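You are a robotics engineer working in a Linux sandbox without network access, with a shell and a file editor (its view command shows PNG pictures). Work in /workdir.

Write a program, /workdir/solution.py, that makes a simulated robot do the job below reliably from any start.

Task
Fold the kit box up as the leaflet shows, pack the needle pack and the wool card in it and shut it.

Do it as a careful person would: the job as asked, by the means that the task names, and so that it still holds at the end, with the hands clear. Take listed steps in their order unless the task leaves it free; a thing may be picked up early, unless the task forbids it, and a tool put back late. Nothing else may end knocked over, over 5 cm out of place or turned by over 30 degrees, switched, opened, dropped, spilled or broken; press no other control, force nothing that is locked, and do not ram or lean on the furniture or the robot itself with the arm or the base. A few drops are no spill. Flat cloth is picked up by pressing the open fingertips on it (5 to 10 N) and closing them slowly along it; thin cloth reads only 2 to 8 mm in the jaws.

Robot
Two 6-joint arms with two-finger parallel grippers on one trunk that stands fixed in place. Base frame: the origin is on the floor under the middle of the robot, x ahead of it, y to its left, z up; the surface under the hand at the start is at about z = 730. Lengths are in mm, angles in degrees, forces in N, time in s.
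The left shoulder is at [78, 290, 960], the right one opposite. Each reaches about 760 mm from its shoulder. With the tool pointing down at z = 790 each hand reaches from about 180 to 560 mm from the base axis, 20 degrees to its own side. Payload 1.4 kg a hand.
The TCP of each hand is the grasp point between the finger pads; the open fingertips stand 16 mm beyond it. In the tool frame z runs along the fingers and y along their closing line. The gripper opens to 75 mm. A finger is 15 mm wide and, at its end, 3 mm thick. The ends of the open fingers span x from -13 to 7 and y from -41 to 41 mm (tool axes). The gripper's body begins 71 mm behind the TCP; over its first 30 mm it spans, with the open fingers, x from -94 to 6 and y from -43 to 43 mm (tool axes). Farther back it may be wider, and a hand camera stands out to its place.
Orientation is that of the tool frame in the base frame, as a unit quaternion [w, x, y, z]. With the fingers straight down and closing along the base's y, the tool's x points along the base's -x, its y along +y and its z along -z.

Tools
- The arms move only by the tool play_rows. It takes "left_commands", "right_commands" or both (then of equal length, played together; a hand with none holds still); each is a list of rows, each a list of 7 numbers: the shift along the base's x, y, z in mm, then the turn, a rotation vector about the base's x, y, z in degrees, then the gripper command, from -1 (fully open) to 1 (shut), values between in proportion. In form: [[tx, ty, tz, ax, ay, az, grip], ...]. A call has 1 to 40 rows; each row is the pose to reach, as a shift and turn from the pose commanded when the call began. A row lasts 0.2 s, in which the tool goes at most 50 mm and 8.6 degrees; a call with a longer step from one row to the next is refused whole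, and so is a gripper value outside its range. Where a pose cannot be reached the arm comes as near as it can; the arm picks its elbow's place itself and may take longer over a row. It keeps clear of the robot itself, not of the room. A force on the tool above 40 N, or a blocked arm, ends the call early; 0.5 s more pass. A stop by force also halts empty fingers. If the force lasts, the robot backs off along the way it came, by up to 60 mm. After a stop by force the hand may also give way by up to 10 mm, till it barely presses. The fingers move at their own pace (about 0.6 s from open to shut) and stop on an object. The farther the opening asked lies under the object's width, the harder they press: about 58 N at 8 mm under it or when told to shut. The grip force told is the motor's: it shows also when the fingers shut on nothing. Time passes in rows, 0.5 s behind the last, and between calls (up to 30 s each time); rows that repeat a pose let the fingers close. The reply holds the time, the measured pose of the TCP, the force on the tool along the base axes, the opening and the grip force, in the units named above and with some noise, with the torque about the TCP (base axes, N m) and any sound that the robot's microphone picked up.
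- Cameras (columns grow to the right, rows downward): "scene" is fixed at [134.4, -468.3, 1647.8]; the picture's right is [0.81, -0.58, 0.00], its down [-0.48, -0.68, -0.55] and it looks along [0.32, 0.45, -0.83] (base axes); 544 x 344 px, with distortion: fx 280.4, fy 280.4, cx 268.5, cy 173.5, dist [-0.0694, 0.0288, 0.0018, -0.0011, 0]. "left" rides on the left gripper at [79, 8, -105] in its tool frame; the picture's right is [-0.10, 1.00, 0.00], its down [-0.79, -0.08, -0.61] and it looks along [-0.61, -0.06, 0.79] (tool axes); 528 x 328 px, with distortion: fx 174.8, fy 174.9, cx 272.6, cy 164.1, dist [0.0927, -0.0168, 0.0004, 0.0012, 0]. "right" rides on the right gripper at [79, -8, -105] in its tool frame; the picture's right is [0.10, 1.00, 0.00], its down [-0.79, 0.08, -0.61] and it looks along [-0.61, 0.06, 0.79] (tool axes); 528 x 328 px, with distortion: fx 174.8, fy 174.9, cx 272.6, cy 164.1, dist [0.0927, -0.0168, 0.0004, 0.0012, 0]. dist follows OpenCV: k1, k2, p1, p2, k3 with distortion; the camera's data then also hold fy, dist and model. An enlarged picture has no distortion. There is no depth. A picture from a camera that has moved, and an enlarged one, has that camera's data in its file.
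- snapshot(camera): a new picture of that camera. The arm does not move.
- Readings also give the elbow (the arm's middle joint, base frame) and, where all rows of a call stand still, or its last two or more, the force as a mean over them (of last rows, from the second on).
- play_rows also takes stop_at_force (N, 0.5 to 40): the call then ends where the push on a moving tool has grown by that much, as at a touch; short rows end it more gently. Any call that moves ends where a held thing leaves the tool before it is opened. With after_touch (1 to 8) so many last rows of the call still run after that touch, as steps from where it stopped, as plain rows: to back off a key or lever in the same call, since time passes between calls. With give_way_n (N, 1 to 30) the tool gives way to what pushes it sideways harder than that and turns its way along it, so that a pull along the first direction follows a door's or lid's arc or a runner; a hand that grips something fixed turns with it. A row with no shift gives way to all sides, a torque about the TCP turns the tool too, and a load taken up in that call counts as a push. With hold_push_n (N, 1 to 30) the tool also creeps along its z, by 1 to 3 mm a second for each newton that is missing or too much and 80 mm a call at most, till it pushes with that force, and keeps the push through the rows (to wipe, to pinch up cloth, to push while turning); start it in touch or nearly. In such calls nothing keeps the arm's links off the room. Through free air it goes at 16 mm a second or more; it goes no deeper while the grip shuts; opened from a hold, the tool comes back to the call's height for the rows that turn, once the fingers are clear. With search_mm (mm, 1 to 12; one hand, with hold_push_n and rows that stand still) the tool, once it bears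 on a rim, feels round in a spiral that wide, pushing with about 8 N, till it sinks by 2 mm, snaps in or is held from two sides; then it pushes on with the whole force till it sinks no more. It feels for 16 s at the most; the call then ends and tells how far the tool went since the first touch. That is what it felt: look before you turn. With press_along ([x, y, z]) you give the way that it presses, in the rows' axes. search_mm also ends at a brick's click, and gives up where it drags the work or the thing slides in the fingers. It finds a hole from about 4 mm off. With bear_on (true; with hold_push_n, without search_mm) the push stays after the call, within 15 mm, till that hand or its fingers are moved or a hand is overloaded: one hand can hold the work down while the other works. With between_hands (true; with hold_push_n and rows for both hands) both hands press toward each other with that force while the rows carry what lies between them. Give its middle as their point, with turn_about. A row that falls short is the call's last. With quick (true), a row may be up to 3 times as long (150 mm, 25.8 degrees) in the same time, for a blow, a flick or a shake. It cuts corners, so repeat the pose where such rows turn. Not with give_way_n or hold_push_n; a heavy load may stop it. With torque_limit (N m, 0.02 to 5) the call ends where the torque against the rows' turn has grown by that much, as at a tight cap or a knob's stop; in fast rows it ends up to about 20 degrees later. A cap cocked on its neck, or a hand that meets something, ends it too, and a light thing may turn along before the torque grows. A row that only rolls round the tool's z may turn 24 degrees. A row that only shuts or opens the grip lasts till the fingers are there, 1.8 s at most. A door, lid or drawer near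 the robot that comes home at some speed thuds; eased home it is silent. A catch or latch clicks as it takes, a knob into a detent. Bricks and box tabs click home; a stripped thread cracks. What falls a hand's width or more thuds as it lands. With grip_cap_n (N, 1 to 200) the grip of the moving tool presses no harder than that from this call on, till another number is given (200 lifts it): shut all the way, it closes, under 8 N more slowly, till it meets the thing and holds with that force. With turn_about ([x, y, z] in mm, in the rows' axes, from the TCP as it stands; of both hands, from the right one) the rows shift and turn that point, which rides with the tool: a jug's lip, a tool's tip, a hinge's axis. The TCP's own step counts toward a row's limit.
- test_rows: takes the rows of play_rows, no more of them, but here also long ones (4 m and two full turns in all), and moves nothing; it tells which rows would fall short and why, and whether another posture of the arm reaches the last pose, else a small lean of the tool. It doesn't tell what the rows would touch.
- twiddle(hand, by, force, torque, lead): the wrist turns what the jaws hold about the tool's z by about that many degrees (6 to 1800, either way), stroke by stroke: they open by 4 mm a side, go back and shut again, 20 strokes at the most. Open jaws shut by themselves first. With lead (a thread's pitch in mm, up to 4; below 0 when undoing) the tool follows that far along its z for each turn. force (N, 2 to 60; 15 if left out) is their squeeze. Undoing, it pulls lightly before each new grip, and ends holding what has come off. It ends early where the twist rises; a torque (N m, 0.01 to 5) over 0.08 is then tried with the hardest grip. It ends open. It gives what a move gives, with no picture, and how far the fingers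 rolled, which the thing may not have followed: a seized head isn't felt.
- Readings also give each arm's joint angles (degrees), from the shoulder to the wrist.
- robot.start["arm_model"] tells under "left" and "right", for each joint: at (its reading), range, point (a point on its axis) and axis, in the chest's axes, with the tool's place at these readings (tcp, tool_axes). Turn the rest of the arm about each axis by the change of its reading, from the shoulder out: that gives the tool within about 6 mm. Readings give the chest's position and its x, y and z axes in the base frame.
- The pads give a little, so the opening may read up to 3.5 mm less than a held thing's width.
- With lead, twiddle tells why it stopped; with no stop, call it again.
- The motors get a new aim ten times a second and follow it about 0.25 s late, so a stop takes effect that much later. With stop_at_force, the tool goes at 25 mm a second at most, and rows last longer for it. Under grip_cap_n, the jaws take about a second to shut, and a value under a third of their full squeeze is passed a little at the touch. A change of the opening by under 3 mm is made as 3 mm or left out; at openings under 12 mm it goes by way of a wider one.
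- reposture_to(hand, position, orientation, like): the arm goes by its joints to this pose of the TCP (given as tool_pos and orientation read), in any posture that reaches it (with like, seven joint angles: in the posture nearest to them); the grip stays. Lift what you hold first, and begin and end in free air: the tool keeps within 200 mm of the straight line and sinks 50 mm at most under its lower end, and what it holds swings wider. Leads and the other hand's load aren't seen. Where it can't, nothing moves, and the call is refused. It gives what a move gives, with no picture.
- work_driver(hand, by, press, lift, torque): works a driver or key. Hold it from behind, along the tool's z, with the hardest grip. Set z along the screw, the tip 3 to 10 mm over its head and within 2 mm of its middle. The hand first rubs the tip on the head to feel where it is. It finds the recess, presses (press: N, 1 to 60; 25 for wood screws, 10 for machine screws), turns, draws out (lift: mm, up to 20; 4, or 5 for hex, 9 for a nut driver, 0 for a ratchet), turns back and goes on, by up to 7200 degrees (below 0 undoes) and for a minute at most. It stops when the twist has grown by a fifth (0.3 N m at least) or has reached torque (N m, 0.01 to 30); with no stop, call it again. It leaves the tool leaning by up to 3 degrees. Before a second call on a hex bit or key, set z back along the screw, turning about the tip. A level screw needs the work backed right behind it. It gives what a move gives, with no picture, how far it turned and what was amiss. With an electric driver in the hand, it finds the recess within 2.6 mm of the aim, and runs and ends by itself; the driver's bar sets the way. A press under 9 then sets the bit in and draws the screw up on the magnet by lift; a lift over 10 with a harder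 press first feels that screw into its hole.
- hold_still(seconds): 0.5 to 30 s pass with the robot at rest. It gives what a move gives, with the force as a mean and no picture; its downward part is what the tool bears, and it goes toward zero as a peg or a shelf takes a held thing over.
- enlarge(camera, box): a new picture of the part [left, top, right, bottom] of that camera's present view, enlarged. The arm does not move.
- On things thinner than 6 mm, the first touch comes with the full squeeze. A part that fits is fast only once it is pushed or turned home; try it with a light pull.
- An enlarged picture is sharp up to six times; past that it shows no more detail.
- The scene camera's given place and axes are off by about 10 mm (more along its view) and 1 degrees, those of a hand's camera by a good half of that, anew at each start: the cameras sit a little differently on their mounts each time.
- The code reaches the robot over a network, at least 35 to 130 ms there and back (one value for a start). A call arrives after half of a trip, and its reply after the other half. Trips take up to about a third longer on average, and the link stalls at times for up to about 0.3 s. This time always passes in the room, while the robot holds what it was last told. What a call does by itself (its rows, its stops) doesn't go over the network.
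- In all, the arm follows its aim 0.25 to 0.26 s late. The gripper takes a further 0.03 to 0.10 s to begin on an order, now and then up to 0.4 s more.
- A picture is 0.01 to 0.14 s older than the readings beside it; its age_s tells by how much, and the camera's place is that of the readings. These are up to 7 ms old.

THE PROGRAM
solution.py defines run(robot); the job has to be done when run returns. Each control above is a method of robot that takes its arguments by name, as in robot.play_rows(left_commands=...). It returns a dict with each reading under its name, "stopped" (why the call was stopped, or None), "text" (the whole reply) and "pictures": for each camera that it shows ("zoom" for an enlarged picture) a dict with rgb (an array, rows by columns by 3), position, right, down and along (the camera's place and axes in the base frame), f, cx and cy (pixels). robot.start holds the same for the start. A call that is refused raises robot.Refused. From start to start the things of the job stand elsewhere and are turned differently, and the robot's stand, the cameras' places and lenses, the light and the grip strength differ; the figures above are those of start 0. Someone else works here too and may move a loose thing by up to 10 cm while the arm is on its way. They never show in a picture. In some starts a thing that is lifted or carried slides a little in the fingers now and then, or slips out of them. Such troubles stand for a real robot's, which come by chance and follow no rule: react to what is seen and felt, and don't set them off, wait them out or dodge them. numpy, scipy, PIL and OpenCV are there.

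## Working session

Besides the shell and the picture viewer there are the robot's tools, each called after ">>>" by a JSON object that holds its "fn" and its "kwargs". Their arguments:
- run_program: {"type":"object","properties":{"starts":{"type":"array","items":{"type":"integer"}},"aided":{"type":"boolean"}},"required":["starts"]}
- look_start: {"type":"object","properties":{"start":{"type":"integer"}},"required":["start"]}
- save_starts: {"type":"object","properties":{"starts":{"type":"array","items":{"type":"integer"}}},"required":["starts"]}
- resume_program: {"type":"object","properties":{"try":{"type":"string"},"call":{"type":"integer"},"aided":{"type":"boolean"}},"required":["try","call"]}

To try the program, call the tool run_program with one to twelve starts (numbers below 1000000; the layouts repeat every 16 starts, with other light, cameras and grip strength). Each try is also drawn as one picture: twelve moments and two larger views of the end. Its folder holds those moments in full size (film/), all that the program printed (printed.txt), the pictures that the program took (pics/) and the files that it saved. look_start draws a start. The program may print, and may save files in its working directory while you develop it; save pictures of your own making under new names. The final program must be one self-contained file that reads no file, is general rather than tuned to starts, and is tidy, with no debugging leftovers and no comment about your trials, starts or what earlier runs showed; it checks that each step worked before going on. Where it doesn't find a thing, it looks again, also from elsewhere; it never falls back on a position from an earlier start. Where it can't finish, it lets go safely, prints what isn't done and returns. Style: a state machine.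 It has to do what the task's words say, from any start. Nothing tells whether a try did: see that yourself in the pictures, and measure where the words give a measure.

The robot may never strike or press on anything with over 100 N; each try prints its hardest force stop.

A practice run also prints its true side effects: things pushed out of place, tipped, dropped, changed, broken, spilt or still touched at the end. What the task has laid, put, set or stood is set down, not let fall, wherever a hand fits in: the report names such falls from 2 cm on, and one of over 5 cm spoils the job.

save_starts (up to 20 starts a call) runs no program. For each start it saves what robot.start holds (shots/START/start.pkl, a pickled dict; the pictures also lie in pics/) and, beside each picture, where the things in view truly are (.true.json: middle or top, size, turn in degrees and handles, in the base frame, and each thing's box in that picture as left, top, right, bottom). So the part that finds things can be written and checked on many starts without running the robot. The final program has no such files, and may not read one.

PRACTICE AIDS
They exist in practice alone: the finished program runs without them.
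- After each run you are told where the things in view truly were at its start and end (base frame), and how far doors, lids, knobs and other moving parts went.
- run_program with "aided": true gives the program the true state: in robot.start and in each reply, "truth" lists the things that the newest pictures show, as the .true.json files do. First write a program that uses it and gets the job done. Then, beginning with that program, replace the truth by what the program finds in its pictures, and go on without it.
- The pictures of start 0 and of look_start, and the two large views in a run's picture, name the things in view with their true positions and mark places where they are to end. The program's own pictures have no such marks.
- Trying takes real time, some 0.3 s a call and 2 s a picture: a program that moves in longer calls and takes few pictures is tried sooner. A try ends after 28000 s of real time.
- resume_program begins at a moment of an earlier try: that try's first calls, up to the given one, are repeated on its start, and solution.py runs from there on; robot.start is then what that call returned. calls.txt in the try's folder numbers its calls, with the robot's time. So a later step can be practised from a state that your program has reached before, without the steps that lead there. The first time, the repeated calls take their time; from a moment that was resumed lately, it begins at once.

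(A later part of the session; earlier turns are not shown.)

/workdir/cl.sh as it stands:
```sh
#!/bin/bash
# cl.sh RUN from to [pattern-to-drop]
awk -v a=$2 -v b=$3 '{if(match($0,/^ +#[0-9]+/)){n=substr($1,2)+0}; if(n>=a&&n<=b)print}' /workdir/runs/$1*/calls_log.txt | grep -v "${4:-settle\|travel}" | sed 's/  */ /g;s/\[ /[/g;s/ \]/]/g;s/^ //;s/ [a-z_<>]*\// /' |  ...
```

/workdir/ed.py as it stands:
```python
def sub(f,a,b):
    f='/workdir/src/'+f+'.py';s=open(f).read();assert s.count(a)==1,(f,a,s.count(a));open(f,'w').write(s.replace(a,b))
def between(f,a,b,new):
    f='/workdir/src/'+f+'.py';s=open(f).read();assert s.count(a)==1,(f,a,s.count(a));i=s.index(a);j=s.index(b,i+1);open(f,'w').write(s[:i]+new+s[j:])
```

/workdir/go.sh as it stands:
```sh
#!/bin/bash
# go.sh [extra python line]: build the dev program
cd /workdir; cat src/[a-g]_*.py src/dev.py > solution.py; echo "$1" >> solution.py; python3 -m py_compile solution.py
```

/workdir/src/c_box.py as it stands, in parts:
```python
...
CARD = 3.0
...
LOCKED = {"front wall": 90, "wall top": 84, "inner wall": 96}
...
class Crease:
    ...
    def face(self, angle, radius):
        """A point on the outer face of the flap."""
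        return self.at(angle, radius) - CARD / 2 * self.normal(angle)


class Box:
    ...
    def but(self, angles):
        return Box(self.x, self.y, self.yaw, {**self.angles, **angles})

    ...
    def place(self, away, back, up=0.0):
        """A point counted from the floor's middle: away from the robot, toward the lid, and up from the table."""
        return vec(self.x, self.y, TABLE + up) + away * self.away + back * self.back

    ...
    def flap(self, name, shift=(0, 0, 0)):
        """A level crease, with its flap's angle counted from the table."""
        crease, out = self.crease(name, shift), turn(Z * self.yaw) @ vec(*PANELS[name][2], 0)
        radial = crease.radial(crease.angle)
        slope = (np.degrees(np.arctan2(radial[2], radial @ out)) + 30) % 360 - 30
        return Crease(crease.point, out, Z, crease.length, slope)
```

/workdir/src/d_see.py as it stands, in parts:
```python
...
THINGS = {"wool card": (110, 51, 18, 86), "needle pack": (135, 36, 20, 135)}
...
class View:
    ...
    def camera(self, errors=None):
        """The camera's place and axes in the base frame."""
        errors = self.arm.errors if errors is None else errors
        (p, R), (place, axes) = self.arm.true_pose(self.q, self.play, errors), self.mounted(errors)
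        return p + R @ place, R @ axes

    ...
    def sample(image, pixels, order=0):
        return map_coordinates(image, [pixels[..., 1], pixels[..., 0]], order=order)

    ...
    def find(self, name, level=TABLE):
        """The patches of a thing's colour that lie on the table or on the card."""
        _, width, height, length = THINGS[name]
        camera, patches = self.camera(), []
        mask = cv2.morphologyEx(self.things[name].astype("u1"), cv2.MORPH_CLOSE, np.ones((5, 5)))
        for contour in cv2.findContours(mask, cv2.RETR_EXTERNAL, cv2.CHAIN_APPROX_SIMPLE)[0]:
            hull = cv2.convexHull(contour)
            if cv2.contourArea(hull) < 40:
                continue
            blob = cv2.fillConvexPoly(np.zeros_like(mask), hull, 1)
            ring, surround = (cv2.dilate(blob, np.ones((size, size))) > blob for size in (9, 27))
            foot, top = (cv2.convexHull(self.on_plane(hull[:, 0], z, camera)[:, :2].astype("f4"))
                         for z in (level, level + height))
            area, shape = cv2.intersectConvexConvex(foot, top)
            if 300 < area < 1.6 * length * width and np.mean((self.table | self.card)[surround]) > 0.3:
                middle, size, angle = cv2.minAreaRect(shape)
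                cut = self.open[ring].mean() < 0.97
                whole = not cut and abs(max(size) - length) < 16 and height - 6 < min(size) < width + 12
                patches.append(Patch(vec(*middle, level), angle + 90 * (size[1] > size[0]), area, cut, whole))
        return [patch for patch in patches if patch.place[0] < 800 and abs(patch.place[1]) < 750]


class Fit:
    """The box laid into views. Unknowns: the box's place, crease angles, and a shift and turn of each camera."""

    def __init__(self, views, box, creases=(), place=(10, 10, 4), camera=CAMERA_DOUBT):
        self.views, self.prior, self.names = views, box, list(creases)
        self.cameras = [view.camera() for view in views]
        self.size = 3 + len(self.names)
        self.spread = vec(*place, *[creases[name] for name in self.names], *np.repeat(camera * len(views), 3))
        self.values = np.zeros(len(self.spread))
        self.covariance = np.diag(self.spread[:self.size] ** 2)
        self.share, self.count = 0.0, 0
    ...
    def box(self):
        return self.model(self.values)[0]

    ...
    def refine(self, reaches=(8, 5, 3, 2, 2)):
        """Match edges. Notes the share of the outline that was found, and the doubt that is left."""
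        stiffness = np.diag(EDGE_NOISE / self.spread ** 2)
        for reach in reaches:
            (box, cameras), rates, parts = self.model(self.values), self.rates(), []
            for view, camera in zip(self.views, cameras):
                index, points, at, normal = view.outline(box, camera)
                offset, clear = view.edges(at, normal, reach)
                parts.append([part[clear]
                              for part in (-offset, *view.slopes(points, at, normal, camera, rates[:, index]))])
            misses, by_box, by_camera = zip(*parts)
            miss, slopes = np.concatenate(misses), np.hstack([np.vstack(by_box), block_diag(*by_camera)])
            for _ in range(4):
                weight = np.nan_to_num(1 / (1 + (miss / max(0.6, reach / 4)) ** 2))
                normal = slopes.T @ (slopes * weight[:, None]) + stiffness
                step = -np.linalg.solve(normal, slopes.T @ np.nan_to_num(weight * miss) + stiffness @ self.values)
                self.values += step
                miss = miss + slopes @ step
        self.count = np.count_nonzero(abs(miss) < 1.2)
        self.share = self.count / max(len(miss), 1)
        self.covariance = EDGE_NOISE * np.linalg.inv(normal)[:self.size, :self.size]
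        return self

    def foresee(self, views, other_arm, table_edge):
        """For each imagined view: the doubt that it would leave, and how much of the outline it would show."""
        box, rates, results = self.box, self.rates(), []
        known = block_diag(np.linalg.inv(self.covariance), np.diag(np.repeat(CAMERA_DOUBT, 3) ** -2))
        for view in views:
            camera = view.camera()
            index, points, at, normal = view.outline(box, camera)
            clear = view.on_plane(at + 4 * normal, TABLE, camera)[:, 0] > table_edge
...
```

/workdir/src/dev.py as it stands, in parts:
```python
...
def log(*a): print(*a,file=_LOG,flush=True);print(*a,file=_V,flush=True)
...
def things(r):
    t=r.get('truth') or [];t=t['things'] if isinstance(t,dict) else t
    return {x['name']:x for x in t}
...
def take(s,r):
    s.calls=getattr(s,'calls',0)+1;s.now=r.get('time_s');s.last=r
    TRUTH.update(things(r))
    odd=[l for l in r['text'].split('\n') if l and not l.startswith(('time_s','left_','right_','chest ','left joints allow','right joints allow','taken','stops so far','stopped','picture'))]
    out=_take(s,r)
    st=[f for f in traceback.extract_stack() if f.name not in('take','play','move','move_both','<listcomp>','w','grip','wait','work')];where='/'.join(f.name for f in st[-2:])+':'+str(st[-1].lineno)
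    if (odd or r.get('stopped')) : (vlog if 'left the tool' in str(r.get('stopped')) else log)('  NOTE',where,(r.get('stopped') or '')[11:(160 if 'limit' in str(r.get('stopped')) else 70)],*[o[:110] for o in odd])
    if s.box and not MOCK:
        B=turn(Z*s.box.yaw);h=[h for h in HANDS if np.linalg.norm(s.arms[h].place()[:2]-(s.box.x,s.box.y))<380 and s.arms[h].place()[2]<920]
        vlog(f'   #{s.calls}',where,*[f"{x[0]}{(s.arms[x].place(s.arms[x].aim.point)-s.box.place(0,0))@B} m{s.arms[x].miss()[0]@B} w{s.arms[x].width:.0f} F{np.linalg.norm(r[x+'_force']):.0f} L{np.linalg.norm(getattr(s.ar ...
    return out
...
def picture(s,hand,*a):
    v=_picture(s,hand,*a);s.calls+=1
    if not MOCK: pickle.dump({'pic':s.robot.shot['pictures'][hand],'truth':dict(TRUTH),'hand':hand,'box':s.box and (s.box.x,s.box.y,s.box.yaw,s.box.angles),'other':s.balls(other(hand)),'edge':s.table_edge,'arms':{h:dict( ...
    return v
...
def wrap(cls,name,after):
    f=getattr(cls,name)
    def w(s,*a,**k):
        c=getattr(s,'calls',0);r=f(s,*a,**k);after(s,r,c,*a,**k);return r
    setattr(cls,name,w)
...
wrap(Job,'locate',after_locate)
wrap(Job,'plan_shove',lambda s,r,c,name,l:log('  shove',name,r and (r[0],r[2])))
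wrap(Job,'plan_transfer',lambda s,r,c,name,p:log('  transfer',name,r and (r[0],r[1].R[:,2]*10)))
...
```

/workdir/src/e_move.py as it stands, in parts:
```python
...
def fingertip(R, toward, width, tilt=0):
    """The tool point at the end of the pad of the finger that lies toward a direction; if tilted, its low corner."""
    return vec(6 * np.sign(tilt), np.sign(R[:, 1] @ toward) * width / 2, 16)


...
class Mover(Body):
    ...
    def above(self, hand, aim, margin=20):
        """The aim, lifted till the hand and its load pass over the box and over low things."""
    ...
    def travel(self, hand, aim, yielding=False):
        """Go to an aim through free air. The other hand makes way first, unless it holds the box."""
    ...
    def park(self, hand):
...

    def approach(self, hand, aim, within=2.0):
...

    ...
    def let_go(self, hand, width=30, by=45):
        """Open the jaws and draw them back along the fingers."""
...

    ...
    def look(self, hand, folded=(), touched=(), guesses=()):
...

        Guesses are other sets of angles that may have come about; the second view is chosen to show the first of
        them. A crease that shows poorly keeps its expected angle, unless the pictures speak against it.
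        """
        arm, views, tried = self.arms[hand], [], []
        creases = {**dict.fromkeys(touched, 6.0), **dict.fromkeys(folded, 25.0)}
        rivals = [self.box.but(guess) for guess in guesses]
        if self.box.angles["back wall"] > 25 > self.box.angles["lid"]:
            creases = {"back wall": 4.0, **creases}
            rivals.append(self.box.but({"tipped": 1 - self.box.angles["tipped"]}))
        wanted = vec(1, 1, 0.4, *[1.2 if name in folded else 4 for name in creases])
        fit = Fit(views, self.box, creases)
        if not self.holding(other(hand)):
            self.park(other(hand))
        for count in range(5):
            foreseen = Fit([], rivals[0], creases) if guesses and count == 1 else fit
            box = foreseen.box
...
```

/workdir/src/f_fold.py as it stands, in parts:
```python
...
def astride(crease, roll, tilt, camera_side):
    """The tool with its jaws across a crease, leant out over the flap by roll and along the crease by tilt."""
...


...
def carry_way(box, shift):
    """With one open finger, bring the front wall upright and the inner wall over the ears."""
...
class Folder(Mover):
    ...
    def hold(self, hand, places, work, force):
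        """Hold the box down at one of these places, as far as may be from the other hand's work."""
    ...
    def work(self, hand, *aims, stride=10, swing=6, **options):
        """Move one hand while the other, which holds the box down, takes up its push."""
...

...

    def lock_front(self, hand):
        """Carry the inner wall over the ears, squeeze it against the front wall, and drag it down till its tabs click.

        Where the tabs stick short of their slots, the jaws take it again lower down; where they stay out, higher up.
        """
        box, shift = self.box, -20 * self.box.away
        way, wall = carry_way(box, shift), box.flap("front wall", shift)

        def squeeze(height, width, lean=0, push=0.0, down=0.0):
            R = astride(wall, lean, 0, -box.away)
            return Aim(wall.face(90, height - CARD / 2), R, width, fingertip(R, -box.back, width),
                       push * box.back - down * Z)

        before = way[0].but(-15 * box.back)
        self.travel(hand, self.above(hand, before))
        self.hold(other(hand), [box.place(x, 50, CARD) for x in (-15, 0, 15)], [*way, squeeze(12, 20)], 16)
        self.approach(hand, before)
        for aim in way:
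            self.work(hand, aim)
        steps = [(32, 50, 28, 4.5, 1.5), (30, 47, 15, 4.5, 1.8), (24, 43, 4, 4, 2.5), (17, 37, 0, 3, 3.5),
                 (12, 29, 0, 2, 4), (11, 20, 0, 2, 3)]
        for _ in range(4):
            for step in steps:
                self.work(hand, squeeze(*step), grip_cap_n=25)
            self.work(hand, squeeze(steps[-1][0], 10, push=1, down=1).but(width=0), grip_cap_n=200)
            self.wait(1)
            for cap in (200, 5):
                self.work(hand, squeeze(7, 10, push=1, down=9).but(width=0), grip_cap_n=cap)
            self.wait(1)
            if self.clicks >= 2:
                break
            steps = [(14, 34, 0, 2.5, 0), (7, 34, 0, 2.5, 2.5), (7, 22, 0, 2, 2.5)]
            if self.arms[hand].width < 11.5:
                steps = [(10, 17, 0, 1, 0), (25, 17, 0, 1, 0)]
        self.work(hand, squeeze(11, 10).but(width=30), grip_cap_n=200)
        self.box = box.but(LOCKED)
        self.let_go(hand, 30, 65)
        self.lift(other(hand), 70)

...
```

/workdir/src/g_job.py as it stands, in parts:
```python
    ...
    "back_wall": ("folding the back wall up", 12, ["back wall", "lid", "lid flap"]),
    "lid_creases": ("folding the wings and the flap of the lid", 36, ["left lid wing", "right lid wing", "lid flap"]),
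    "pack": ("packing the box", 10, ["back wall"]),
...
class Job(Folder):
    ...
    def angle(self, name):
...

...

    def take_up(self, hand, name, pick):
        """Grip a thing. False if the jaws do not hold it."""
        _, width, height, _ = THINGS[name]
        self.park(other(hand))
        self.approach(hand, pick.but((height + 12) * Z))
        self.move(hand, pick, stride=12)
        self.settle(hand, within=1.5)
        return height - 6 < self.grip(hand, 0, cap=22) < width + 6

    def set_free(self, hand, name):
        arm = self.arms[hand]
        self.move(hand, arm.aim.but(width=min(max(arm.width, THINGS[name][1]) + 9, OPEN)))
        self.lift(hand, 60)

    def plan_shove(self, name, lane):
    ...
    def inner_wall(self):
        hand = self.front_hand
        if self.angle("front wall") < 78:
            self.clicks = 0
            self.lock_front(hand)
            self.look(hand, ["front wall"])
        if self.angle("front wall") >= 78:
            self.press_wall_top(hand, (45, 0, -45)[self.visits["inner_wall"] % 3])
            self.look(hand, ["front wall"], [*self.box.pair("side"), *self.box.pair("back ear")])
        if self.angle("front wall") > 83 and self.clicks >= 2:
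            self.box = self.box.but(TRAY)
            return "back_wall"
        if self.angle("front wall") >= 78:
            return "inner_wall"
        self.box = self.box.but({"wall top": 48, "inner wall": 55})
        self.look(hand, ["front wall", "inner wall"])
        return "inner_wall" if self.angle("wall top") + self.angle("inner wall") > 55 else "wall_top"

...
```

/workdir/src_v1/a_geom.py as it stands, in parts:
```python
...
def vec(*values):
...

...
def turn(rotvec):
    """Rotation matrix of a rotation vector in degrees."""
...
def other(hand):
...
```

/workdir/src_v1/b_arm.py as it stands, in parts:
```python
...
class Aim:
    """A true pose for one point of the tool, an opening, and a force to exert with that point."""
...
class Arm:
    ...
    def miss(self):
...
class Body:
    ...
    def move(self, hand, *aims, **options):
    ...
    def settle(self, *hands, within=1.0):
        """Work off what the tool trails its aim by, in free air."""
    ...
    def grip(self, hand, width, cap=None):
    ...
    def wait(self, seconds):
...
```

```bash
cd /workdir; cp -r src src_v2; python3 - <<'E'
from ed import *
sub('e_move','creases = {"back wall": 4.0, **creases}','creases = {"back wall": 4.0, "lid": 3.0, **creases}')
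between('f_fold','        for _ in range(4):\n            for step in steps:','        self.box = box.but(LOCKED)\n        self.let_go(hand, 30, 65)','''        for _ in range(4):
            for step in steps:
                self.work(hand, squeeze(*step), grip_cap_n=25)
            self.work(hand, squeeze(steps[-1][0], 10, push=1, down=1).but(width=0), grip_cap_n=200)
            self.wait(1)
            for cap in (200, 5, 3, 1.5):
                self.work(hand, squeeze(7, 10, push=1, down=9).but(width=0), grip_cap_n=cap)
                self.wait(0.5)
                if self.clicks >= 2:
                    break
            self.work(hand, squeeze(11, 10, push=1).but(width=0))
            if self.clicks >= 2:
                break
            steps = [(14, 34, 0, 2.5, 0), (7, 34, 0, 2.5, 2.5), (7, 22, 0, 2, 2.5)]
            if self.arms[hand].width < 11.5:
                steps = [(10, 17, 0, 1, 0), (25, 17, 0, 1, 0)]
        self.work(hand, squeeze(11, 10).but(width=30), grip_cap_n=200)
''')
sub('dev',"w{s.arms[x].width:.0f} F","w{s.arms[x].width:.1f} g{r[x+'_gripper_force']:.0f} F")
E
grep -n "STATE" runs/092_start62/calls_log.txt | grep -n "inner_wall\|wall_top"; ./go.sh "STOP_AT='back_wall';MAXV={'inner_wall':2}"
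```

```text
31:688:STATE wall_top 658 1398.2
32:729:STATE inner_wall 698 1469.6
33:781:STATE inner_wall 746 1556.6
34:791:STATE inner_wall 756 1581.7
35:804:STATE inner_wall 769 1609.0
36:814:STATE inner_wall 779 1639.2
37:824:STATE inner_wall 789 1668.9
38:834:STATE inner_wall 799 1698.1
39:845:STATE inner_wall 810 1729.1
```

>>> {"fn": "resume_program", "kwargs": {"try": "092_start62", "call": 698, "aided": true}}

```text
start 62: the program ran to its end; ended at 1583 s after 71 calls; force stops 0; side effects: none; picture: runs/093_start62/film.png
truly, at the start (base frame, mm): kit box middle [452.0, -86.0, 731.0], turned -27.0 degrees; needle pack middle [579.0, -345.0, 740.0], turned -76.0 degrees; kit box inside top [453.0, -85.0, 733.0], turned -27.0 degrees; wool card middle [528.0, 324.0, 739.0], turned 37.0 degrees; thread reel middle [627.0, -640.0, 751.0], turned -90.0 degrees; kit box inner wall middle [380.0, -229.0, 731.0], turned to -0.0 degrees (shut 90.0, open 0.0); kit box wall top middle [393.0, -203.0, 731.0], turned to -0.0 degrees (shut 90.0, open 0.0); kit box right front ear middle [506.0, -228.0, 731.0], turned to -0.0 degrees (shut 90.0, open 0.0); kit box left lid wing middle [453.0, 140.0, 731.0], turned to 0.0 degrees (shut 90.0, open 0.0); kit box front wall middle [406.0, -177.0, 731.0], turned to -0.0 degrees (shut 90.0, open 0.0)
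truly, at the end (base frame, mm): kit box middle [413.0, -50.0, 732.0], turned 2.0 degrees; needle pack middle [579.0, -345.0, 740.0], turned -76.0 degrees; kit box inside top [412.0, -48.0, 733.0], turned 2.0 degrees; wool card middle [550.0, 361.0, 739.0], turned 37.0 degrees; kit box wall top middle [415.0, -123.0, 783.0], turned to 89.6 degrees (shut 90.0, open 0.0); kit box left side middle [326.0, -53.0, 757.0], turned to 89.2 degrees (shut 90.0, open 0.0); kit box left front ear middle [358.0, -125.0, 757.0], turned to 89.6 degrees (shut 90.0, open 0.0); kit box inner wall middle [415.0, -120.0, 757.0], turned to 89.6 degrees (shut 90.0, open 0.0); kit box front wall middle [415.0, -127.0, 757.0], turned to 89.4 degrees (shut 90.0, open 0.0); kit box left back ear middle [352.0, 21.0, 757.0], turned to 91.2 degrees (shut 90.0, open 0.0); kit box right front ear middle [473.0, -121.0, 757.0], turned to 89.6 degrees (shut 90.0, open 0.0); kit box right side middle [499.0, -47.0, 757.0], turned to 89.2 degrees (shut 90.0, open 0.0); kit box right back ear middle [468.0, 25.0, 757.0], turned to 90.5 degrees (shut 90.0, open 0.0); kit box back wall middle [409.0, 52.0, 732.0], turned to -0.0 degrees (shut 90.0, open 0.0); kit box lid middle [405.0, 149.0, 731.0], turned to 0.0 degrees (shut 90.0, open 0.0); kit box left lid wing middle [304.0, 149.0, 732.0], turned to 0.8 degrees (shut 90.0, open 0.0)
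truly, parts that move: kit box inner wall turns from 90 (shut) to 0 (open) degrees: -0 at the start, -0 to 110.8 on the way, 89.6 at the end; kit box wall top turns from 90 (shut) to 0 (open) degrees: -0 at the start, -1.3 to 97.7 on the way, 89.6 at the end; kit box right front ear turns from 90 (shut) to 0 (open) degrees: -0 at the start, -31.8 to 156.7 on the way, 89.6 at the end; kit box left lid wing turns from 90 (shut) to 0 (open) degrees: 0 at the start, 0 to 1 on the way, 0.8 at the end; kit box front wall turns from 90 (shut) to 0 (open) degrees: -0 at the start, -3.7 to 90.6 on the way, 89.4 at the end; kit box left back ear turns from 90 (shut) to 0 (open) degrees: 0 at the start, -41.2 to 156.9 on the way, 91.2 at the end; kit box left side turns from 90 (shut) to 0 (open) degrees: 0 at the start, 0 to 152.6 on the way, 89.2 at the end; kit box lid turns from 90 (shut) to 0 (open) degrees: 0 at the start, -0.2 to 2.2 on the way, 0 at the end
```

```bash
cd /workdir; ./cl.sh 093_start62 722 800 | sed 's/l\[[^]]*\] m\[[^]]*\] w[0-9.]* g[0-9]* F1[0-9] L[0-9]*//' | head -40
```

```text
#722 lock_front:1555  r[-23. -79. 24.8] m[3. 1. -7.8] w36.7 g2 F8 L24 | [413, -50] 2.0 t0 fw=90 iw=44 wt=89
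NOTE lock_front:1555 row 1 (right hand): the held thing left the tool; the comma
#723 lock_front:1555 l[1.9 45.7 4.3] m[-1.9 4.3 -1.3] w0.0 g35 F1 L87 r[-23.5 -80.5 15.9] m[3.5 2.5 -3.9] w27.8 g3 F1 L20 | [413, -50] 2.0 t0 fw=90 iw=54 wt=98
#724 lock_front:1555  r[-22.7 -79.8 13.9] m[2.7 1.8 -1.9] w28.0 g3 F8 L17 | [413, -50] 2.0 t0 fw=90 iw=54 wt=98
#725 lock_front:1555  r[-22.9 -77.2 14.4] m[2.9 -0.8 -3.4] w22.8 g19 F7 L12 | [413, -50] 2.0 t0 fw=90 iw=63 wt=96
#726 lock_front:1556  r[-22.6 -78.9 15.4] m[2.6 0.9 -4.4] w8.9 g28 F5 L7 | [413, -50] 2.0 t0 fw=90 iw=111 wt=69
#727 lock_front:1557  r[-22.6 -79.1 15.3] m[2.6 1.1 -4.3] w8.6 g27 F5 L7 | [413, -50] 2.0 t0 fw=90 iw=111 wt=69
#728 lock_front:1559  r[-23. -80.2 12.5] m[3. 2.2 -5.5] w8.6 g27 F16 L34 | [413, -50] 2.0 t0 fw=90 iw=111 wt=69
#729 lock_front:1560  r[-23.1 -80.2 12.5] m[3.1 2.2 -5.5] w8.6 g26 F17 L34 | [413, -50] 2.0 t0 fw=90 iw=111 wt=70
#730 lock_front:1559  r[-23.1 -80.2 12.5] m[3.1 2.2 -5.5] w8.6 g27 F17 L34 | [413, -50] 2.0 t0 fw=90 iw=110 wt=70
#731 lock_front:1560  r[-23.1 -80.2 12.5] m[3.1 2.2 -5.5] w8.6 g27 F17 L34 | [413, -50] 2.0 t0 fw=90 iw=110 wt=70
#732 lock_front:1559  r[-23.1 -80.2 12.5] m[3.1 2.2 -5.5] w8.6 g27 F16 L34 | [413, -50] 2.0 t0 fw=90 iw=110 wt=70
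#733 lock_front:1560  r[-23. -80.3 12.5] m[3. 2.3 -5.5] w8.6 g27 F17 L34 | [413, -50] 2.0 t0 fw=90 iw=110 wt=70
#734 lock_front:1559  r[-23. -80.3 12.5] m[3. 2.3 -5.5] w8.6 g27 F17 L34 | [413, -50] 2.0 t0 fw=90 iw=110 wt=70
#735 lock_front:1560  r[-23. -80.3 12.5] m[3. 2.3 -5.5] w8.6 g27 F16 L34 | [413, -50] 2.0 t0 fw=90 iw=110 wt=70
#736 lock_front:1563 l[0.9 50.1 -0.5] m[-0.9 -0.1 3.5] w0.0 g35 F20 L85 r[-22.8 -79.6 15.2] m[2.8 1.6 -4.2] w8.6 g27 F4 L8 | [413, -50] 2.0 t0 fw=90 iw=110 wt=70
#737 lock_front:1555  r[-21.9 -80.3 14.1] m[1.9 2.3 -4.1] w17.2 g2 F4 L11 | [413, -50] 2.0 t0 fw=90 iw=97 wt=71
#738 lock_front:1555 l[0.8 50. -0.2] m[-0.8 0. 3.2] w0.0 g34 F20 L85 r[-22. -80.5 18.7] m[2. 2.5 6.3] w17.2 g2 F4 L18 | [413, -50] 2.0 t1 fw=89 iw=97 wt=72
#739 lock_front:1556  r[-22.4 -79.6 16.4] m[2.4 1.6 8.6] w8.4 g56 F2 L11 | [413, -50] 2.0 t0 fw=90 iw=109 wt=72
#740 lock_front:1557  r[-22.5 -79.6 16.4] m[2.5 1.6 8.6] w8.4 g56 F1 L11 | [413, -50] 2.0 t0 fw=90 iw=109 wt=72
#741 lock_front:1559  r[-22.5 -79.8 12.9] m[2.5 1.8 -5.9] w8.4 g56 F15 L35 | [413, -50] 2.0 t0 fw=90 iw=109 wt=72
#742 lock_front:1560  r[-22.6 -79.9 12.8] m[2.6 1.9 -5.8] w8.4 g56 F16 L35 | [413, -50] 2.0 t0 fw=90 iw=109 wt=72
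NOTE lock_front:1559 heard: click, click
#743 lock_front:1559  r[-22.8 -79.7 5.8] m[2.8 1.7 1.2] w9.4 g7 F11 L28 | [413, -50] 2.0 t0 fw=90 iw=99 wt=81
#744 lock_front:1560  r[-22.8 -79.8 5.4] m[2.8 1.8 1.6] w9.4 g7 F10 L28 | [413, -50] 2.0 t0 fw=90 iw=99 wt=81
#745 lock_front:1563  r[-22.1 -79.7 8.2] m[2.1 1.7 2.8] w9.4 g6 F2 L11 | [413, -50] 2.0 t0 fw=90 iw=99 wt=81
#746 lock_front:1569  r[-21.9 -80.8 8.7] m[1.9 2.8 2.3] w30.4 g0 F1 L7 | [413, -50] 2.0 t0 fw=90 iw=99 wt=80
#747 let_go:1086  r[-21.9 -80.8 8.7] m[1.9 2.8 2.3] w30.4 g0 F1 L7 | [413, -50] 2.0 t0 fw=90 iw=99 wt=80
#748 let_go:1087  r[-18.2 -78.5 72.7] m[-1.8 0.5 3.3] w30.4 g0 F1 L10 | [413, -50] 2.0 t0 fw=90 iw=99 wt=80
#749 lift:1081 l[-1.7 50.5 67.2] m[1.7 -0.5 5.8] w0.0 g36 F1 L14 r[-18. -78.4 72.8] m[-2. 0.4 3.2] w30.4 g0 F2 L10 | [413, -50] 2.0 t0 fw=90 iw=99 wt=80
lock_front #698-749
see r (407,-50,2) err[-5.8 0.4 -0.4] fw=89/90 q0.92/180/2
#763 press:1294 r[-3.4 -70.8 46.2] m[3.4 0.8 9.8] w0.0 g43 F22 L72 | [413, -50] 2.0 t0 fw=90 iw=90 wt=89
#764 press_wall_top:1578 r[-3.3 -71.3 46.1] m[3.3 1.3 9.9] w0.0 g43 F23 L72 | [413, -50] 2.0 t0 fw=90 iw=90 wt=90
#765 lift:1081 r[1.9 -70.2 96.1] m[-1.9 0.2 -0.1] w0.0 g43 F1 L8 | [413, -50] 2.0 t0 fw=89 iw=90 wt=90
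see r (408,-50,2) err[-5.4 -0.3 -0.3] fw=92/89 rs=92/89 ls=90/89 rbe=93/90 lbe=90/91 q0.93/201/2
== back_wall #769 t=1582.6 real=618 [413, -50] 2.0 t0 fw=89 iw=90 lbe=91 lfe=90 ls=89 rbe=90 rfe=90 rs=89 wt=90
STATE back_wall 769 1582.6
END back_wall #769 t=1582.6 real=618 [413, -50] 2.0 t0 fw=89 iw=90 lbe=91 lfe=90 ls=89 rbe=90 rfe=90 rs=89 wt=90 ([550.0, 361.0, 739.0], 37.0) ([579.0, -345.0, 740.0], -76.0)
```

```bash
cd /workdir; sed -n '/== lid_creases/,$p' runs/092_start63/log.txt | cut -c1-170 | head -70; sed -n '/== pack/,$p' runs/092_start54/log.txt | cut -c1-200 | head -30
```

```text
== lid_creases #710 t=1477.0 real=790 [399, -25] 3.0 t0 bw=37 fw=89 iw=89 lbe=91 lfe=90 ls=90 l=4 lf=4 rbe=91 rfe=90 rs=89 wt=90
  lead #710-718
  see l (390,-21,4) err[-6.9  1.   0.8] l=4/4 q0.82/131/1
  lead #721-729
  see l (386,-14,4) err[ -5.2 -12.8   0.4] l=3/3 q0.93/153/1 TIP 36
  stroke rlw l cam+1 tilt0 roll33 d10 peak40 N22 room38
  NOTE lid_creases/stroke:1386 row 6 (left hand): the arm was blocked (hand on something o
  TROUBLE Trouble('the robot stopped a move') ['lid_creases:1991', 'stroke:1386', 'move:360', 'move_both:369', 'play:405']
  see l (384,-13,4) err[ -6.6 -10.7   0.7] llw=-2/0 rlw=7/12 lf=-4/4 q0.87/287/2 TIP 35
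  lead #752-760
  see l (392,-40,4) err[ -4.5 -11.6   1. ] q0.93/216/1 TIP 35
  stroke rlw l cam+1 tilt0 roll33 d17 peak53 N20 room36
  see l (385,-45,5) err[ -4.7 -14.7   1.3] rlw=17/22 q0.90/237/2 TIP 35
  stroke rlw l cam+1 tilt0 roll33 d22 peak67 N23 room38
  see l (380,-45,7) err[ -4.4 -13.3   1.6] rlw=33/35 q0.82/207/2 TIP 35
  stroke rlw l cam+1 tilt0 roll45 d23 peak158 N23 room36
  see l (375,-44,6) err[ -9.6 -11.5   0.8] rlw=88/88 q0.88/290/2 TIP 35
  lead #826-834
  see l (405,-47,3) err[ -4.3 -10.9   0.4] q0.90/215/1 TIP 34
  stroke llw l cam+1 tilt0 roll33 d10 peak40 N23 room20
  see l (403,-47,3) err[ -5.  -10.8   0.3] llw=-5/0 q0.84/345/2 TIP 34
  stroke llw l cam+1 tilt0 roll33 d10 peak40 N23 room21
  see l (402,-46,4) err[ -4.8 -10.3   0.6] llw=-5/0 q0.83/338/2 TIP 34
  stroke llw l cam+1 tilt0 roll33 d10 peak40 N23 room21
  see l (399,-48,4) err[ -6.5 -12.4   0.6] llw=-5/0 q0.84/305/2 TIP 34
  stroke llw l cam+1 tilt0 roll33 d10 peak40 N23 room21
  see l (400,-47,4) err[-5.2 -9.6  0.1] llw=-4/1 q0.85/340/2 TIP 34
  stroke llw l cam+1 tilt0 roll33 d10 peak40 N23 room22
  see l (399,-48,4) err[ -5.7 -10.2   0.9] llw=1/8 q0.82/389/2 TIP 34
  stroke llw l cam+1 tilt0 roll33 d11 peak42 N23 room22
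  see l (399,-49,4) err[ -5.  -11.2   0.8] llw=14/20 q0.80/363/2 TIP 34
  stroke llw l cam+1 tilt0 roll33 d21 peak64 N23 room20
  see l (399,-51,3) err[ -5.2 -11.    0.1] llw=23/28 q0.82/371/2 TIP 34
  stroke llw l cam+1 tilt0 roll33 d23 peak75 N23 room19
  see l (399,-53,2) err[ -4.9 -10.6   0.4] llw=26/30 q0.80/366/2 TIP 34
  stroke llw l cam+1 tilt0 roll33 d21 peak78 N23 room18
  see l (399,-54,2) err[ -5.3 -10.3   0.5] llw=29/33 q0.80/364/2 TIP 34
  stroke llw l cam+1 tilt15 roll45 d22 peak156 N23 room7
  NOTE lid_creases/stroke:1388 row 1 (left hand): the force on the tool passed its limit at 42 N (the readings are from after the stop); the commanded pose is now the mea
  TROUBLE Trouble('the robot stopped a move') ['lid_creases:1991', 'stroke:1388', 'move:360', 'move_both:369', 'play:405']
  see l (421,-66,-4) err[ -5.4 -12.2   1.7] llw=34/35 rlw=97/87 lf=-3/3 q0.86/268/2 TIP 34
  lead #1050-1058
  see l (409,-44,3) err[ -5.8 -11.3   1.1] q0.90/207/1 TIP 34
  stroke llw l cam+1 tilt15 roll45 d24 peak158 N20 room6
  see l (424,-45,6) err[-6.2  3.6  0.5] llw=82/85 q0.90/333/2
  lead #1084-1092
  see l (421,-42,6) err[ -4.1 -10.6   0.9] l=4/3 q0.97/219/1 TIP 34
  stroke llw l cam+1 tilt28 roll45 d44 peak167 N23 room9
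  see l (442,-35,11) err[-9.5  3.2  1. ] llw=97/97 q0.90/377/2
  lead #1116-1125
  see l (442,-37,11) err[-5.   1.6  0.9] l=4/3 q0.97/144/1
  lead #1130-1139
  see l (442,-36,11) err[ -2.  -10.5   1. ] l=4/3 q0.96/193/1 TIP 35
  lead #1144-1152
  see l (408,-29,3) err[ -5.2 -10.3   1.2] q0.95/248/1 TIP 34
  stroke lf l cam-1 tilt0 roll33 d11 peak42 N23 room34
  see l (406,-29,3) err[ -6.8 -11.4   1.3] lf=-1/8 q0.82/348/2 TIP 34
  stroke lf l cam-1 tilt0 roll33 d12 peak45 N23 room34
  see l (405,-29,3) err[ -6.7 -12.3   1.1] lf=5/15 q0.87/360/2 TIP 34
  stroke lf l cam-1 tilt0 roll33 d19 peak57 N23 room33
  see l (405,-30,3) err[ -7.  -13.6   1. ] lf=16/27 q0.88/365/2 TIP 34
  stroke lf l cam-1 tilt0 roll33 d24 peak73 N23 room32
  see l (406,-30,3) err[ -6.  -13.5   1.1] lf=26/37 q0.85/362/2 TIP 34
  stroke lf l cam-1 tilt0 roll33 d24 peak87 N23 room32
  see l (405,-30,3) err[ -6.8 -14.2   0.8] lf=37/48 q0.89/371/2 TIP 34
  stroke lf l cam-1 tilt0 roll33 d28 peak128 N23 room31
  see l (405,-22,3) err[-7.  -8.   0.6] lf=78/71 q0.84/327/2 TIP 34
  lead #1280-1287
  see l (403,-27,2) err[-6.6  0.7  0.3] rlw=90/87 llw=98/97 lf=69/71 l=4/2 q0.88/388/2
== pack #1293 t=2580.5 real=1328 [410, -28] 2.0 t0 bw=35 fw=89 iw=90 lbe=89 lfe=90 llw=97 ls=89 lf=71 rbe=89 rfe=90 rlw=87 rs=89 wt=90
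== pack #967 t=1977.5 real=1053 [390, -16] 3.0 t0 bw=36 fw=89 iw=89 lbe=90 lfe=90 llw=88 ls=89 lf=69 rbe=90 rfe=90 rlw=94 rs=89 wt=90
  found needle pack [ 473.9 -302.1] 64 [2.9 1.9 0.7] calls 4
  transfer needle pack ('right', array([ 0.8,  1.6, -9.8]))
  see r (392,-16,4) err[2.  0.5 0.9] q0.96/133/1
  inside needle pack False ([425.0, -329.0, 740.0], -112.0, 0)
  found needle pack [ 427.5 -327.5] 68 [ 2.5  1.5 -0.2] calls 6
  transfer needle pack ('right', array([ 0.7,  1.6, -9.8]))
  see r (392,-15,4) err[2.2 0.8 0.8] q0.96/133/1
  inside needle pack True ([390.0, 22.0, 743.0], -177.0, 0)
  found wool card [489.9 496.9] 15 [-0.1 -0.1  0.7] calls 4
  transfer wool card ('left', array([ 1.7,  0.4, -9.8]))
  see l (393,-15,4) err[3.  0.8 1. ] q0.99/126/1
  inside wool card True ([393.0, -35.0, 742.0], -177.0, 0)
== shut #1057 t=2162.7 real=1126 [390, -16] 3.0 t0 bw=36 fw=89 iw=89 lbe=90 lfe=90 llw=88 ls=89 lf=69 rbe=90 rfe=90 rlw=94 rs=89 wt=90
  shut_lid #1057-1085
  see r (392,-8,3) err[2.7 2.7 0.3] bw=88/88 l=99/95 q1.00/352/2
END None #1093 t=2229.3 real=1159 [389, -11] 3.0 t0 bw=88 fw=89 iw=89 lbe=90 lfe=90 llw=88 ls=90 l=95 lf=85 rbe=90 rfe=90 rlw=94 rs=90 wt=90 ([392.0, -30.0, 742.0], -177.0) ([389.0, 27.0, 743.0], -177
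```

```bash
cd /workdir; ./cl.sh 092_start54 967 1010 NOTHING | head -50; grep -n "pack\|Trouble\|While" runs/092_start54/printed.txt | head; ls runs/092_start54/ | grep "p09[6-9]"
```

```text
#968 travel:1063 | [390, -16] 3.0 t0 bw=36 wt=90
#969 lift:1081 | [390, -16] 3.0 t0 bw=36 wt=90
#970 travel:1063 r[54. -322.1 120.1] m[-1.9 1.1 2.2] w75 F1 L6 | [390, -16] 3.0 t0 bw=36 wt=90
found needle pack [473.9 -302.1] 64 [2.9 1.9 0.7] calls 4
transfer needle pack ('right', array([0.8, 1.6, -9.8]))
#972 travel:1063 r[27. -294. 90.] m[0. 1.8 4.4] w60 F1 L2 | [390, -16] 3.0 t0 bw=36 wt=90
#973 travel:1063 r[46.3 -297.3 54.4] m[-1.5 2. 2.9] w60 F1 L7 | [390, -16] 3.0 t0 bw=36 wt=90
#974 travel:1063 r[62.9 -293.1 35.1] m[-0.8 2.2 1.9] w60 F1 L7 | [390, -16] 3.0 t0 bw=36 wt=90
#975 settle:418 r[61.5 -289.6 35.2] m[0.6 -1.3 1.8] w60 F3 L7 | [390, -16] 3.0 t0 bw=36 wt=90
#976 settle:418 r[61.7 -292.4 36.7] m[0.4 1.5 0.3] w60 F2 L7 | [390, -16] 3.0 t0 bw=36 wt=90
#977 take_up:1824 r[64.4 -292.3 20.8] m[-2.3 1.5 -15.8] w60 F8 L20 | [390, -16] 3.0 t0 bw=36 wt=90
#978 settle:418 r[64.4 -292. 19.6] m[-2.3 1.1 -14.6] w60 F15 L35 | [390, -16] 3.0 t0 bw=36 wt=90
#979 settle:418 r[64.2 -291.7 18.6] m[-2.1 0.8 -13.6] w60 F20 L47 | [390, -16] 3.0 t0 bw=36 wt=90
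#980 settle:418 r[64.2 -291.5 18.5] m[-2.1 0.6 -13.5] w60 F21 L51 | [390, -16] 3.0 t0 bw=36 wt=90
#981 settle:418 r[64.1 -291.4 18.4] m[-2. 0.6 -13.4] w60 F22 L51 | [390, -16] 3.0 t0 bw=36 wt=90
#982 take_up:1826 r[46.8 -282.5 17.5] m[15.3 -8.4 -12.5] w14 F23 L45 | [390, -16] 3.0 t0 bw=36 wt=90
#983 travel:1063 r[0.5 35.2 61.1] m[-0.5 0.8 2.5] w0 F1 L6 | [390, -16] 3.0 t0 bw=36 wt=90
#984 travel:1063 r[0.4 35.2 61.] m[-0.4 0.8 2.6] w0 F1 L6 | [390, -16] 3.0 t0 bw=36 wt=90
#985 settle:418 r[0.4 35.7 61.4] m[-0.4 0.3 2.2] w0 F1 L8 | [390, -16] 3.0 t0 bw=36 wt=90
#986 settle:418 r[1.5 35.7 61.8] m[-1.5 0.3 1.8] w0 F1 L10 | [390, -16] 3.0 t0 bw=36 wt=90
#987 settle:418 r[1.3 37. 63.7] m[-1.3 -1. -0.1] w0 F2 L10 | [390, -16] 3.0 t0 bw=36 wt=90
#988 settle:418 r[1.3 37. 63.8] m[-1.3 -1. -0.2] w0 F1 L10 | [390, -16] 3.0 t0 bw=36 wt=90
#989 transfer:2034 r[1. 38. 12.5] m[-1. -2. -6.5] w0 F1 L8 | [390, -16] 3.0 t0 bw=36 wt=90
#990 set_free:1830 r[-0.1 37.5 10.1] m[0.1 -1.5 -4.1] w44 F1 L5 | [390, -16] 3.0 t0 bw=36 wt=90
#991 lift:1081 r[0.5 38.7 71.7] m[-0.5 -2.7 -5.7] w44 F1 L9 | [390, -16] 3.0 t0 bw=36 wt=90
#992 travel:1063 r[-4.9 -4.1 103.] m[1.3 1.4 5.3] w74 F2 L8 | [390, -16] 3.0 t0 bw=36 wt=90
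see r (392,-16,4) err[2. 0.5 0.9] q0.96/133/1
#994 travel:1063 | [390, -16] 3.0 t0 bw=36 wt=90
#995 travel:1063 | [390, -16] 3.0 t0 bw=36 wt=90
#996 travel:1063 l[37.5 312.3 179.9] m[-3.6 1.1 0.] w75 F2 L2 | [390, -16] 3.0 t0 bw=36 wt=90
#997 travel:1063 l[-24.8 19. 123.9] m[-2.2 0.9 -1.5] w75 F1 L9 | [390, -16] 3.0 t0 bw=36 wt=90
inside needle pack False ([425.0, -329.0, 740.0], -112.0, 0)
STATE pack 998 2042.1
#999 travel:1063 l[25. 345. 182.9] m[-0.5 -0.5 0.3] w75 F0 L5 | [390, -16] 3.0 t0 bw=36 wt=90
#1000 travel:1063 | [390, -16] 3.0 t0 bw=36 wt=90
#1001 travel:1063 r[53.4 -323. 119.2] m[-1.2 1.9 3.1] w74 F1 L6 | [390, -16] 3.0 t0 bw=36 wt=90
#1003 travel:1063 r[3.8 -345.7 117.6] m[-1.7 2.9 4.7] w74 F2 L6 | [390, -16] 3.0 t0 bw=36 wt=90
found needle pack [427.5 -327.5] 68 [2.5 1.5 -0.2] calls 6
transfer needle pack ('right', array([0.7, 1.6, -9.8]))
#1005 travel:1063 r[-23.2 -315.4 91.7] m[0. 2.2 4.] w60 F0 L5 | [390, -16] 3.0 t0 bw=36 wt=90
#1006 travel:1063 r[-9.8 -321.3 56.] m[1.3 2.6 3.7] w60 F1 L4 | [390, -16] 3.0 t0 bw=36 wt=90
#1007 travel:1063 r[15.5 -316. 33.7] m[-1. 2.3 3.3] w60 F2 L6 | [390, -16] 3.0 t0 bw=36 wt=90
#1008 settle:418 r[13.8 -313.1 35.1] m[0.8 -0.6 1.9] w60 F3 L8 | [390, -16] 3.0 t0 bw=36 wt=90
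#1009 settle:418 r[16.6 -313.4 38.1] m[-2.1 -0.3 -1.] w60 F1 L12 | [390, -16] 3.0 t0 bw=36 wt=90
#1010 settle:418 r[16.6 -312.4 37.8] m[-2.1 -1.3 -0.7] w60 F1 L8 | [390, -16] 3.0 t0 bw=36 wt=90
1:While folding the sides up: the robot stopped a move.
2:While folding the sides up: the robot stopped a move.
3:The box is folded, packed and shut.
p0964.pkl
p0967.pkl
p0971.pkl
p0993.pkl
p0998.pkl
```

```bash
cd /workdir; python3 - <<'E'
from ed import *
sub('d_see','''        return [patch for patch in patches if patch.place[0] < 800 and abs(patch.place[1]) < 750]
''','''        return [patch for patch in patches if patch.place[0] < 800 and abs(patch.place[1]) < 750]

    def shift_of(self, name, patch):
        """How far the part of a thing that shows lies from where a patch has it."""
        _, width, height, length = THINGS[name]
        cells = vec(*product(range(-110, 111, 4), range(-60, 61, 4), [height]))
        pixels = self.pixels(patch.place + cells @ turn(Z * patch.heading).T, self.camera())
        expected = self.sample(self.open, pixels) & np.all(2 * abs(cells[:, :2]) < (length, width), axis=1)
        found = self.sample(self.things[name], pixels)
        if found.sum() <= 0.4 * expected.sum() or not expected.any():
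            return np.inf
        return np.linalg.norm(cells[found].mean(0) - cells[expected].mean(0))
''')
between('g_job','    def take_up(self, hand, name, pick):','    def set_free(','''    def take_up(self, hand, name, pick):
        """Grip a thing. False if it no longer lies where it was found, or if the jaws do not hold it."""
        _, width, height, _ = THINGS[name]
        self.park(other(hand))
        self.approach(hand, pick.but((height + 12) * Z))
        if self.picture(hand).shift_of(name, self.loose[name]) > 10:
            return False
        self.move(hand, pick, stride=12)
        if self.arms[hand].miss()[0][2] < -10:
            return False
        self.settle(hand, within=1.5)
        return height - 4 < self.grip(hand, 0, cap=22) < width + 6

''')
sub('dev',"wrap(Job,'plan_shove'","wrap(View,'shift_of',lambda s,r,c,name,p:log('  shift_of',name,round(r,1)))\nwrap(Job,'plan_shove'")
# lock_front from above
between('f_fold','    def lock_front(self, hand):','        for _ in range(4):\n            for step in steps:','''    def lock_front(self, hand):
        """Carry the inner wall over the ears, squeeze it against the front wall, and drag it down till its tabs click.

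        Where the tabs stick short of their slots, the jaws take it again lower down; where they stay out, higher up.
        """
        box, shift = self.box, -20 * self.box.away
        wall = box.flap("front wall", shift)

        def squeeze(height, width, lean=0, push=0.0, down=0.0):
            R = astride(wall, lean, 0, -box.away)
            return Aim(wall.face(90, height - CARD / 2), R, width, fingertip(R, -box.back, width),
                       push * box.back - down * Z)

        way, steps = [squeeze(20, 40)], [(20, 17, 0, 1, 0)]
        if wall.angle < 78:
            way = carry_way(box, shift)
            steps = [(32, 50, 28, 4.5, 1.5), (30, 47, 15, 4.5, 1.8), (24, 43, 4, 4, 2.5), (17, 37, 0, 3, 3.5),
                     (12, 29, 0, 2, 4), (11, 20, 0, 2, 3)]
        before = way[0].but(-15 * box.back)
        self.travel(hand, self.above(hand, before))
        self.hold(other(hand), [box.place(x, 50, CARD) for x in (-15, 0, 15)], [*way, squeeze(12, 20)], 16)
        self.approach(hand, before)
        for aim in way:
            self.work(hand, aim)
''')
sub('f_fold','''            for cap in (200, 5, 3, 1.5):
                self.work(hand, squeeze(7, 10, push=1, down=9).but(width=0), grip_cap_n=cap)
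                self.wait(0.5)
                if self.clicks >= 2:
                    break
''','''            for cap in (200, 5):
                self.work(hand, squeeze(7, 10, push=1, down=9).but(width=0), grip_cap_n=cap)
            self.wait(1)
''')
sub('g_job','''        if self.angle("front wall") < 78:
            self.clicks = 0
            self.lock_front(hand)
''','''        if self.angle("front wall") < 78:
            self.clicks = 0
        if self.clicks < 2:
            self.lock_front(hand)
''')
sub('g_job','"folding the wings and the flap of the lid", 36','"folding the wings and the flap of the lid", 48')
E
./go.sh "STOP_AT='shut'"
```

```text
(no output)
```

>>> {"fn": "resume_program", "kwargs": {"try": "092_start62", "call": 746, "aided": true}}

```text
start 62: the program ran to its end; ended at 2927 s after 683 calls; force stops 2, the hardest at 40 N; side effects: none; picture: runs/094_start62/film.png
truly, at the start (base frame, mm): kit box middle [452.0, -86.0, 731.0], turned -27.0 degrees; needle pack middle [579.0, -345.0, 740.0], turned -76.0 degrees; kit box inside top [453.0, -85.0, 733.0], turned -27.0 degrees; wool card middle [528.0, 324.0, 739.0], turned 37.0 degrees; thread reel middle [627.0, -640.0, 751.0], turned -90.0 degrees; kit box inner wall middle [380.0, -229.0, 731.0], turned to -0.0 degrees (shut 90.0, open 0.0); kit box wall top middle [393.0, -203.0, 731.0], turned to -0.0 degrees (shut 90.0, open 0.0); kit box right front ear middle [506.0, -228.0, 731.0], turned to -0.0 degrees (shut 90.0, open 0.0); kit box left lid wing middle [453.0, 140.0, 731.0], turned to 0.0 degrees (shut 90.0, open 0.0); kit box front wall middle [406.0, -177.0, 731.0], turned to -0.0 degrees (shut 90.0, open 0.0)
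truly, at the end (base frame, mm): kit box middle [422.0, -30.0, 731.0], turned 3.0 degrees; needle pack middle [421.0, 4.0, 743.0], turned 3.0 degrees; kit box inside top [422.0, -29.0, 733.0], turned 3.0 degrees; wool card middle [550.0, 361.0, 739.0], turned 37.0 degrees; kit box lid flap middle [410.0, 198.0, 860.0], turned to 80.8 degrees (shut 90.0, open 0.0); kit box left lid wing middle [333.0, 135.0, 818.0], turned to 96.9 degrees (shut 90.0, open 0.0); kit box lid middle [413.0, 147.0, 801.0], turned to -0.5 degrees (shut 90.0, open 0.0); kit box right lid wing middle [494.0, 143.0, 818.0], turned to 93.7 degrees (shut 90.0, open 0.0); kit box left front ear middle [368.0, -107.0, 757.0], turned to 89.6 degrees (shut 90.0, open 0.0); kit box wall top middle [425.0, -104.0, 783.0], turned to 89.3 degrees (shut 90.0, open 0.0)
truly, parts that move: kit box inner wall turns from 90 (shut) to 0 (open) degrees: -0 at the start, -0 to 110.5 on the way, 89.9 at the end; kit box wall top turns from 90 (shut) to 0 (open) degrees: -0 at the start, -0 to 97.8 on the way, 89.3 at the end; kit box right front ear turns from 90 (shut) to 0 (open) degrees: -0 at the start, -0 to 94 on the way, 89.6 at the end; kit box left lid wing turns from 90 (shut) to 0 (open) degrees: 0 at the start, 0 to 165.4 on the way, 96.9 at the end; kit box front wall turns from 90 (shut) to 0 (open) degrees: -0 at the start, -0 to 90.6 on the way, 89.4 at the end; kit box left front ear turns from 90 (shut) to 0 (open) degrees: 91.8 at the start, 89.5 to 92.8 on the way, 89.6 at the end; kit box left side turns from 90 (shut) to 0 (open) degrees: 86.9 at the start, 86.8 to 90.1 on the way, 89.3 at the end; kit box left back ear turns from 90 (shut) to 0 (open) degrees: 91.2 at the start, 89.7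 to 91.2 on the way, 89.7 at the end
While folding the wings and the flap of the lid: the robot stopped a move.
Not done: packing the box, shutting the lid
```

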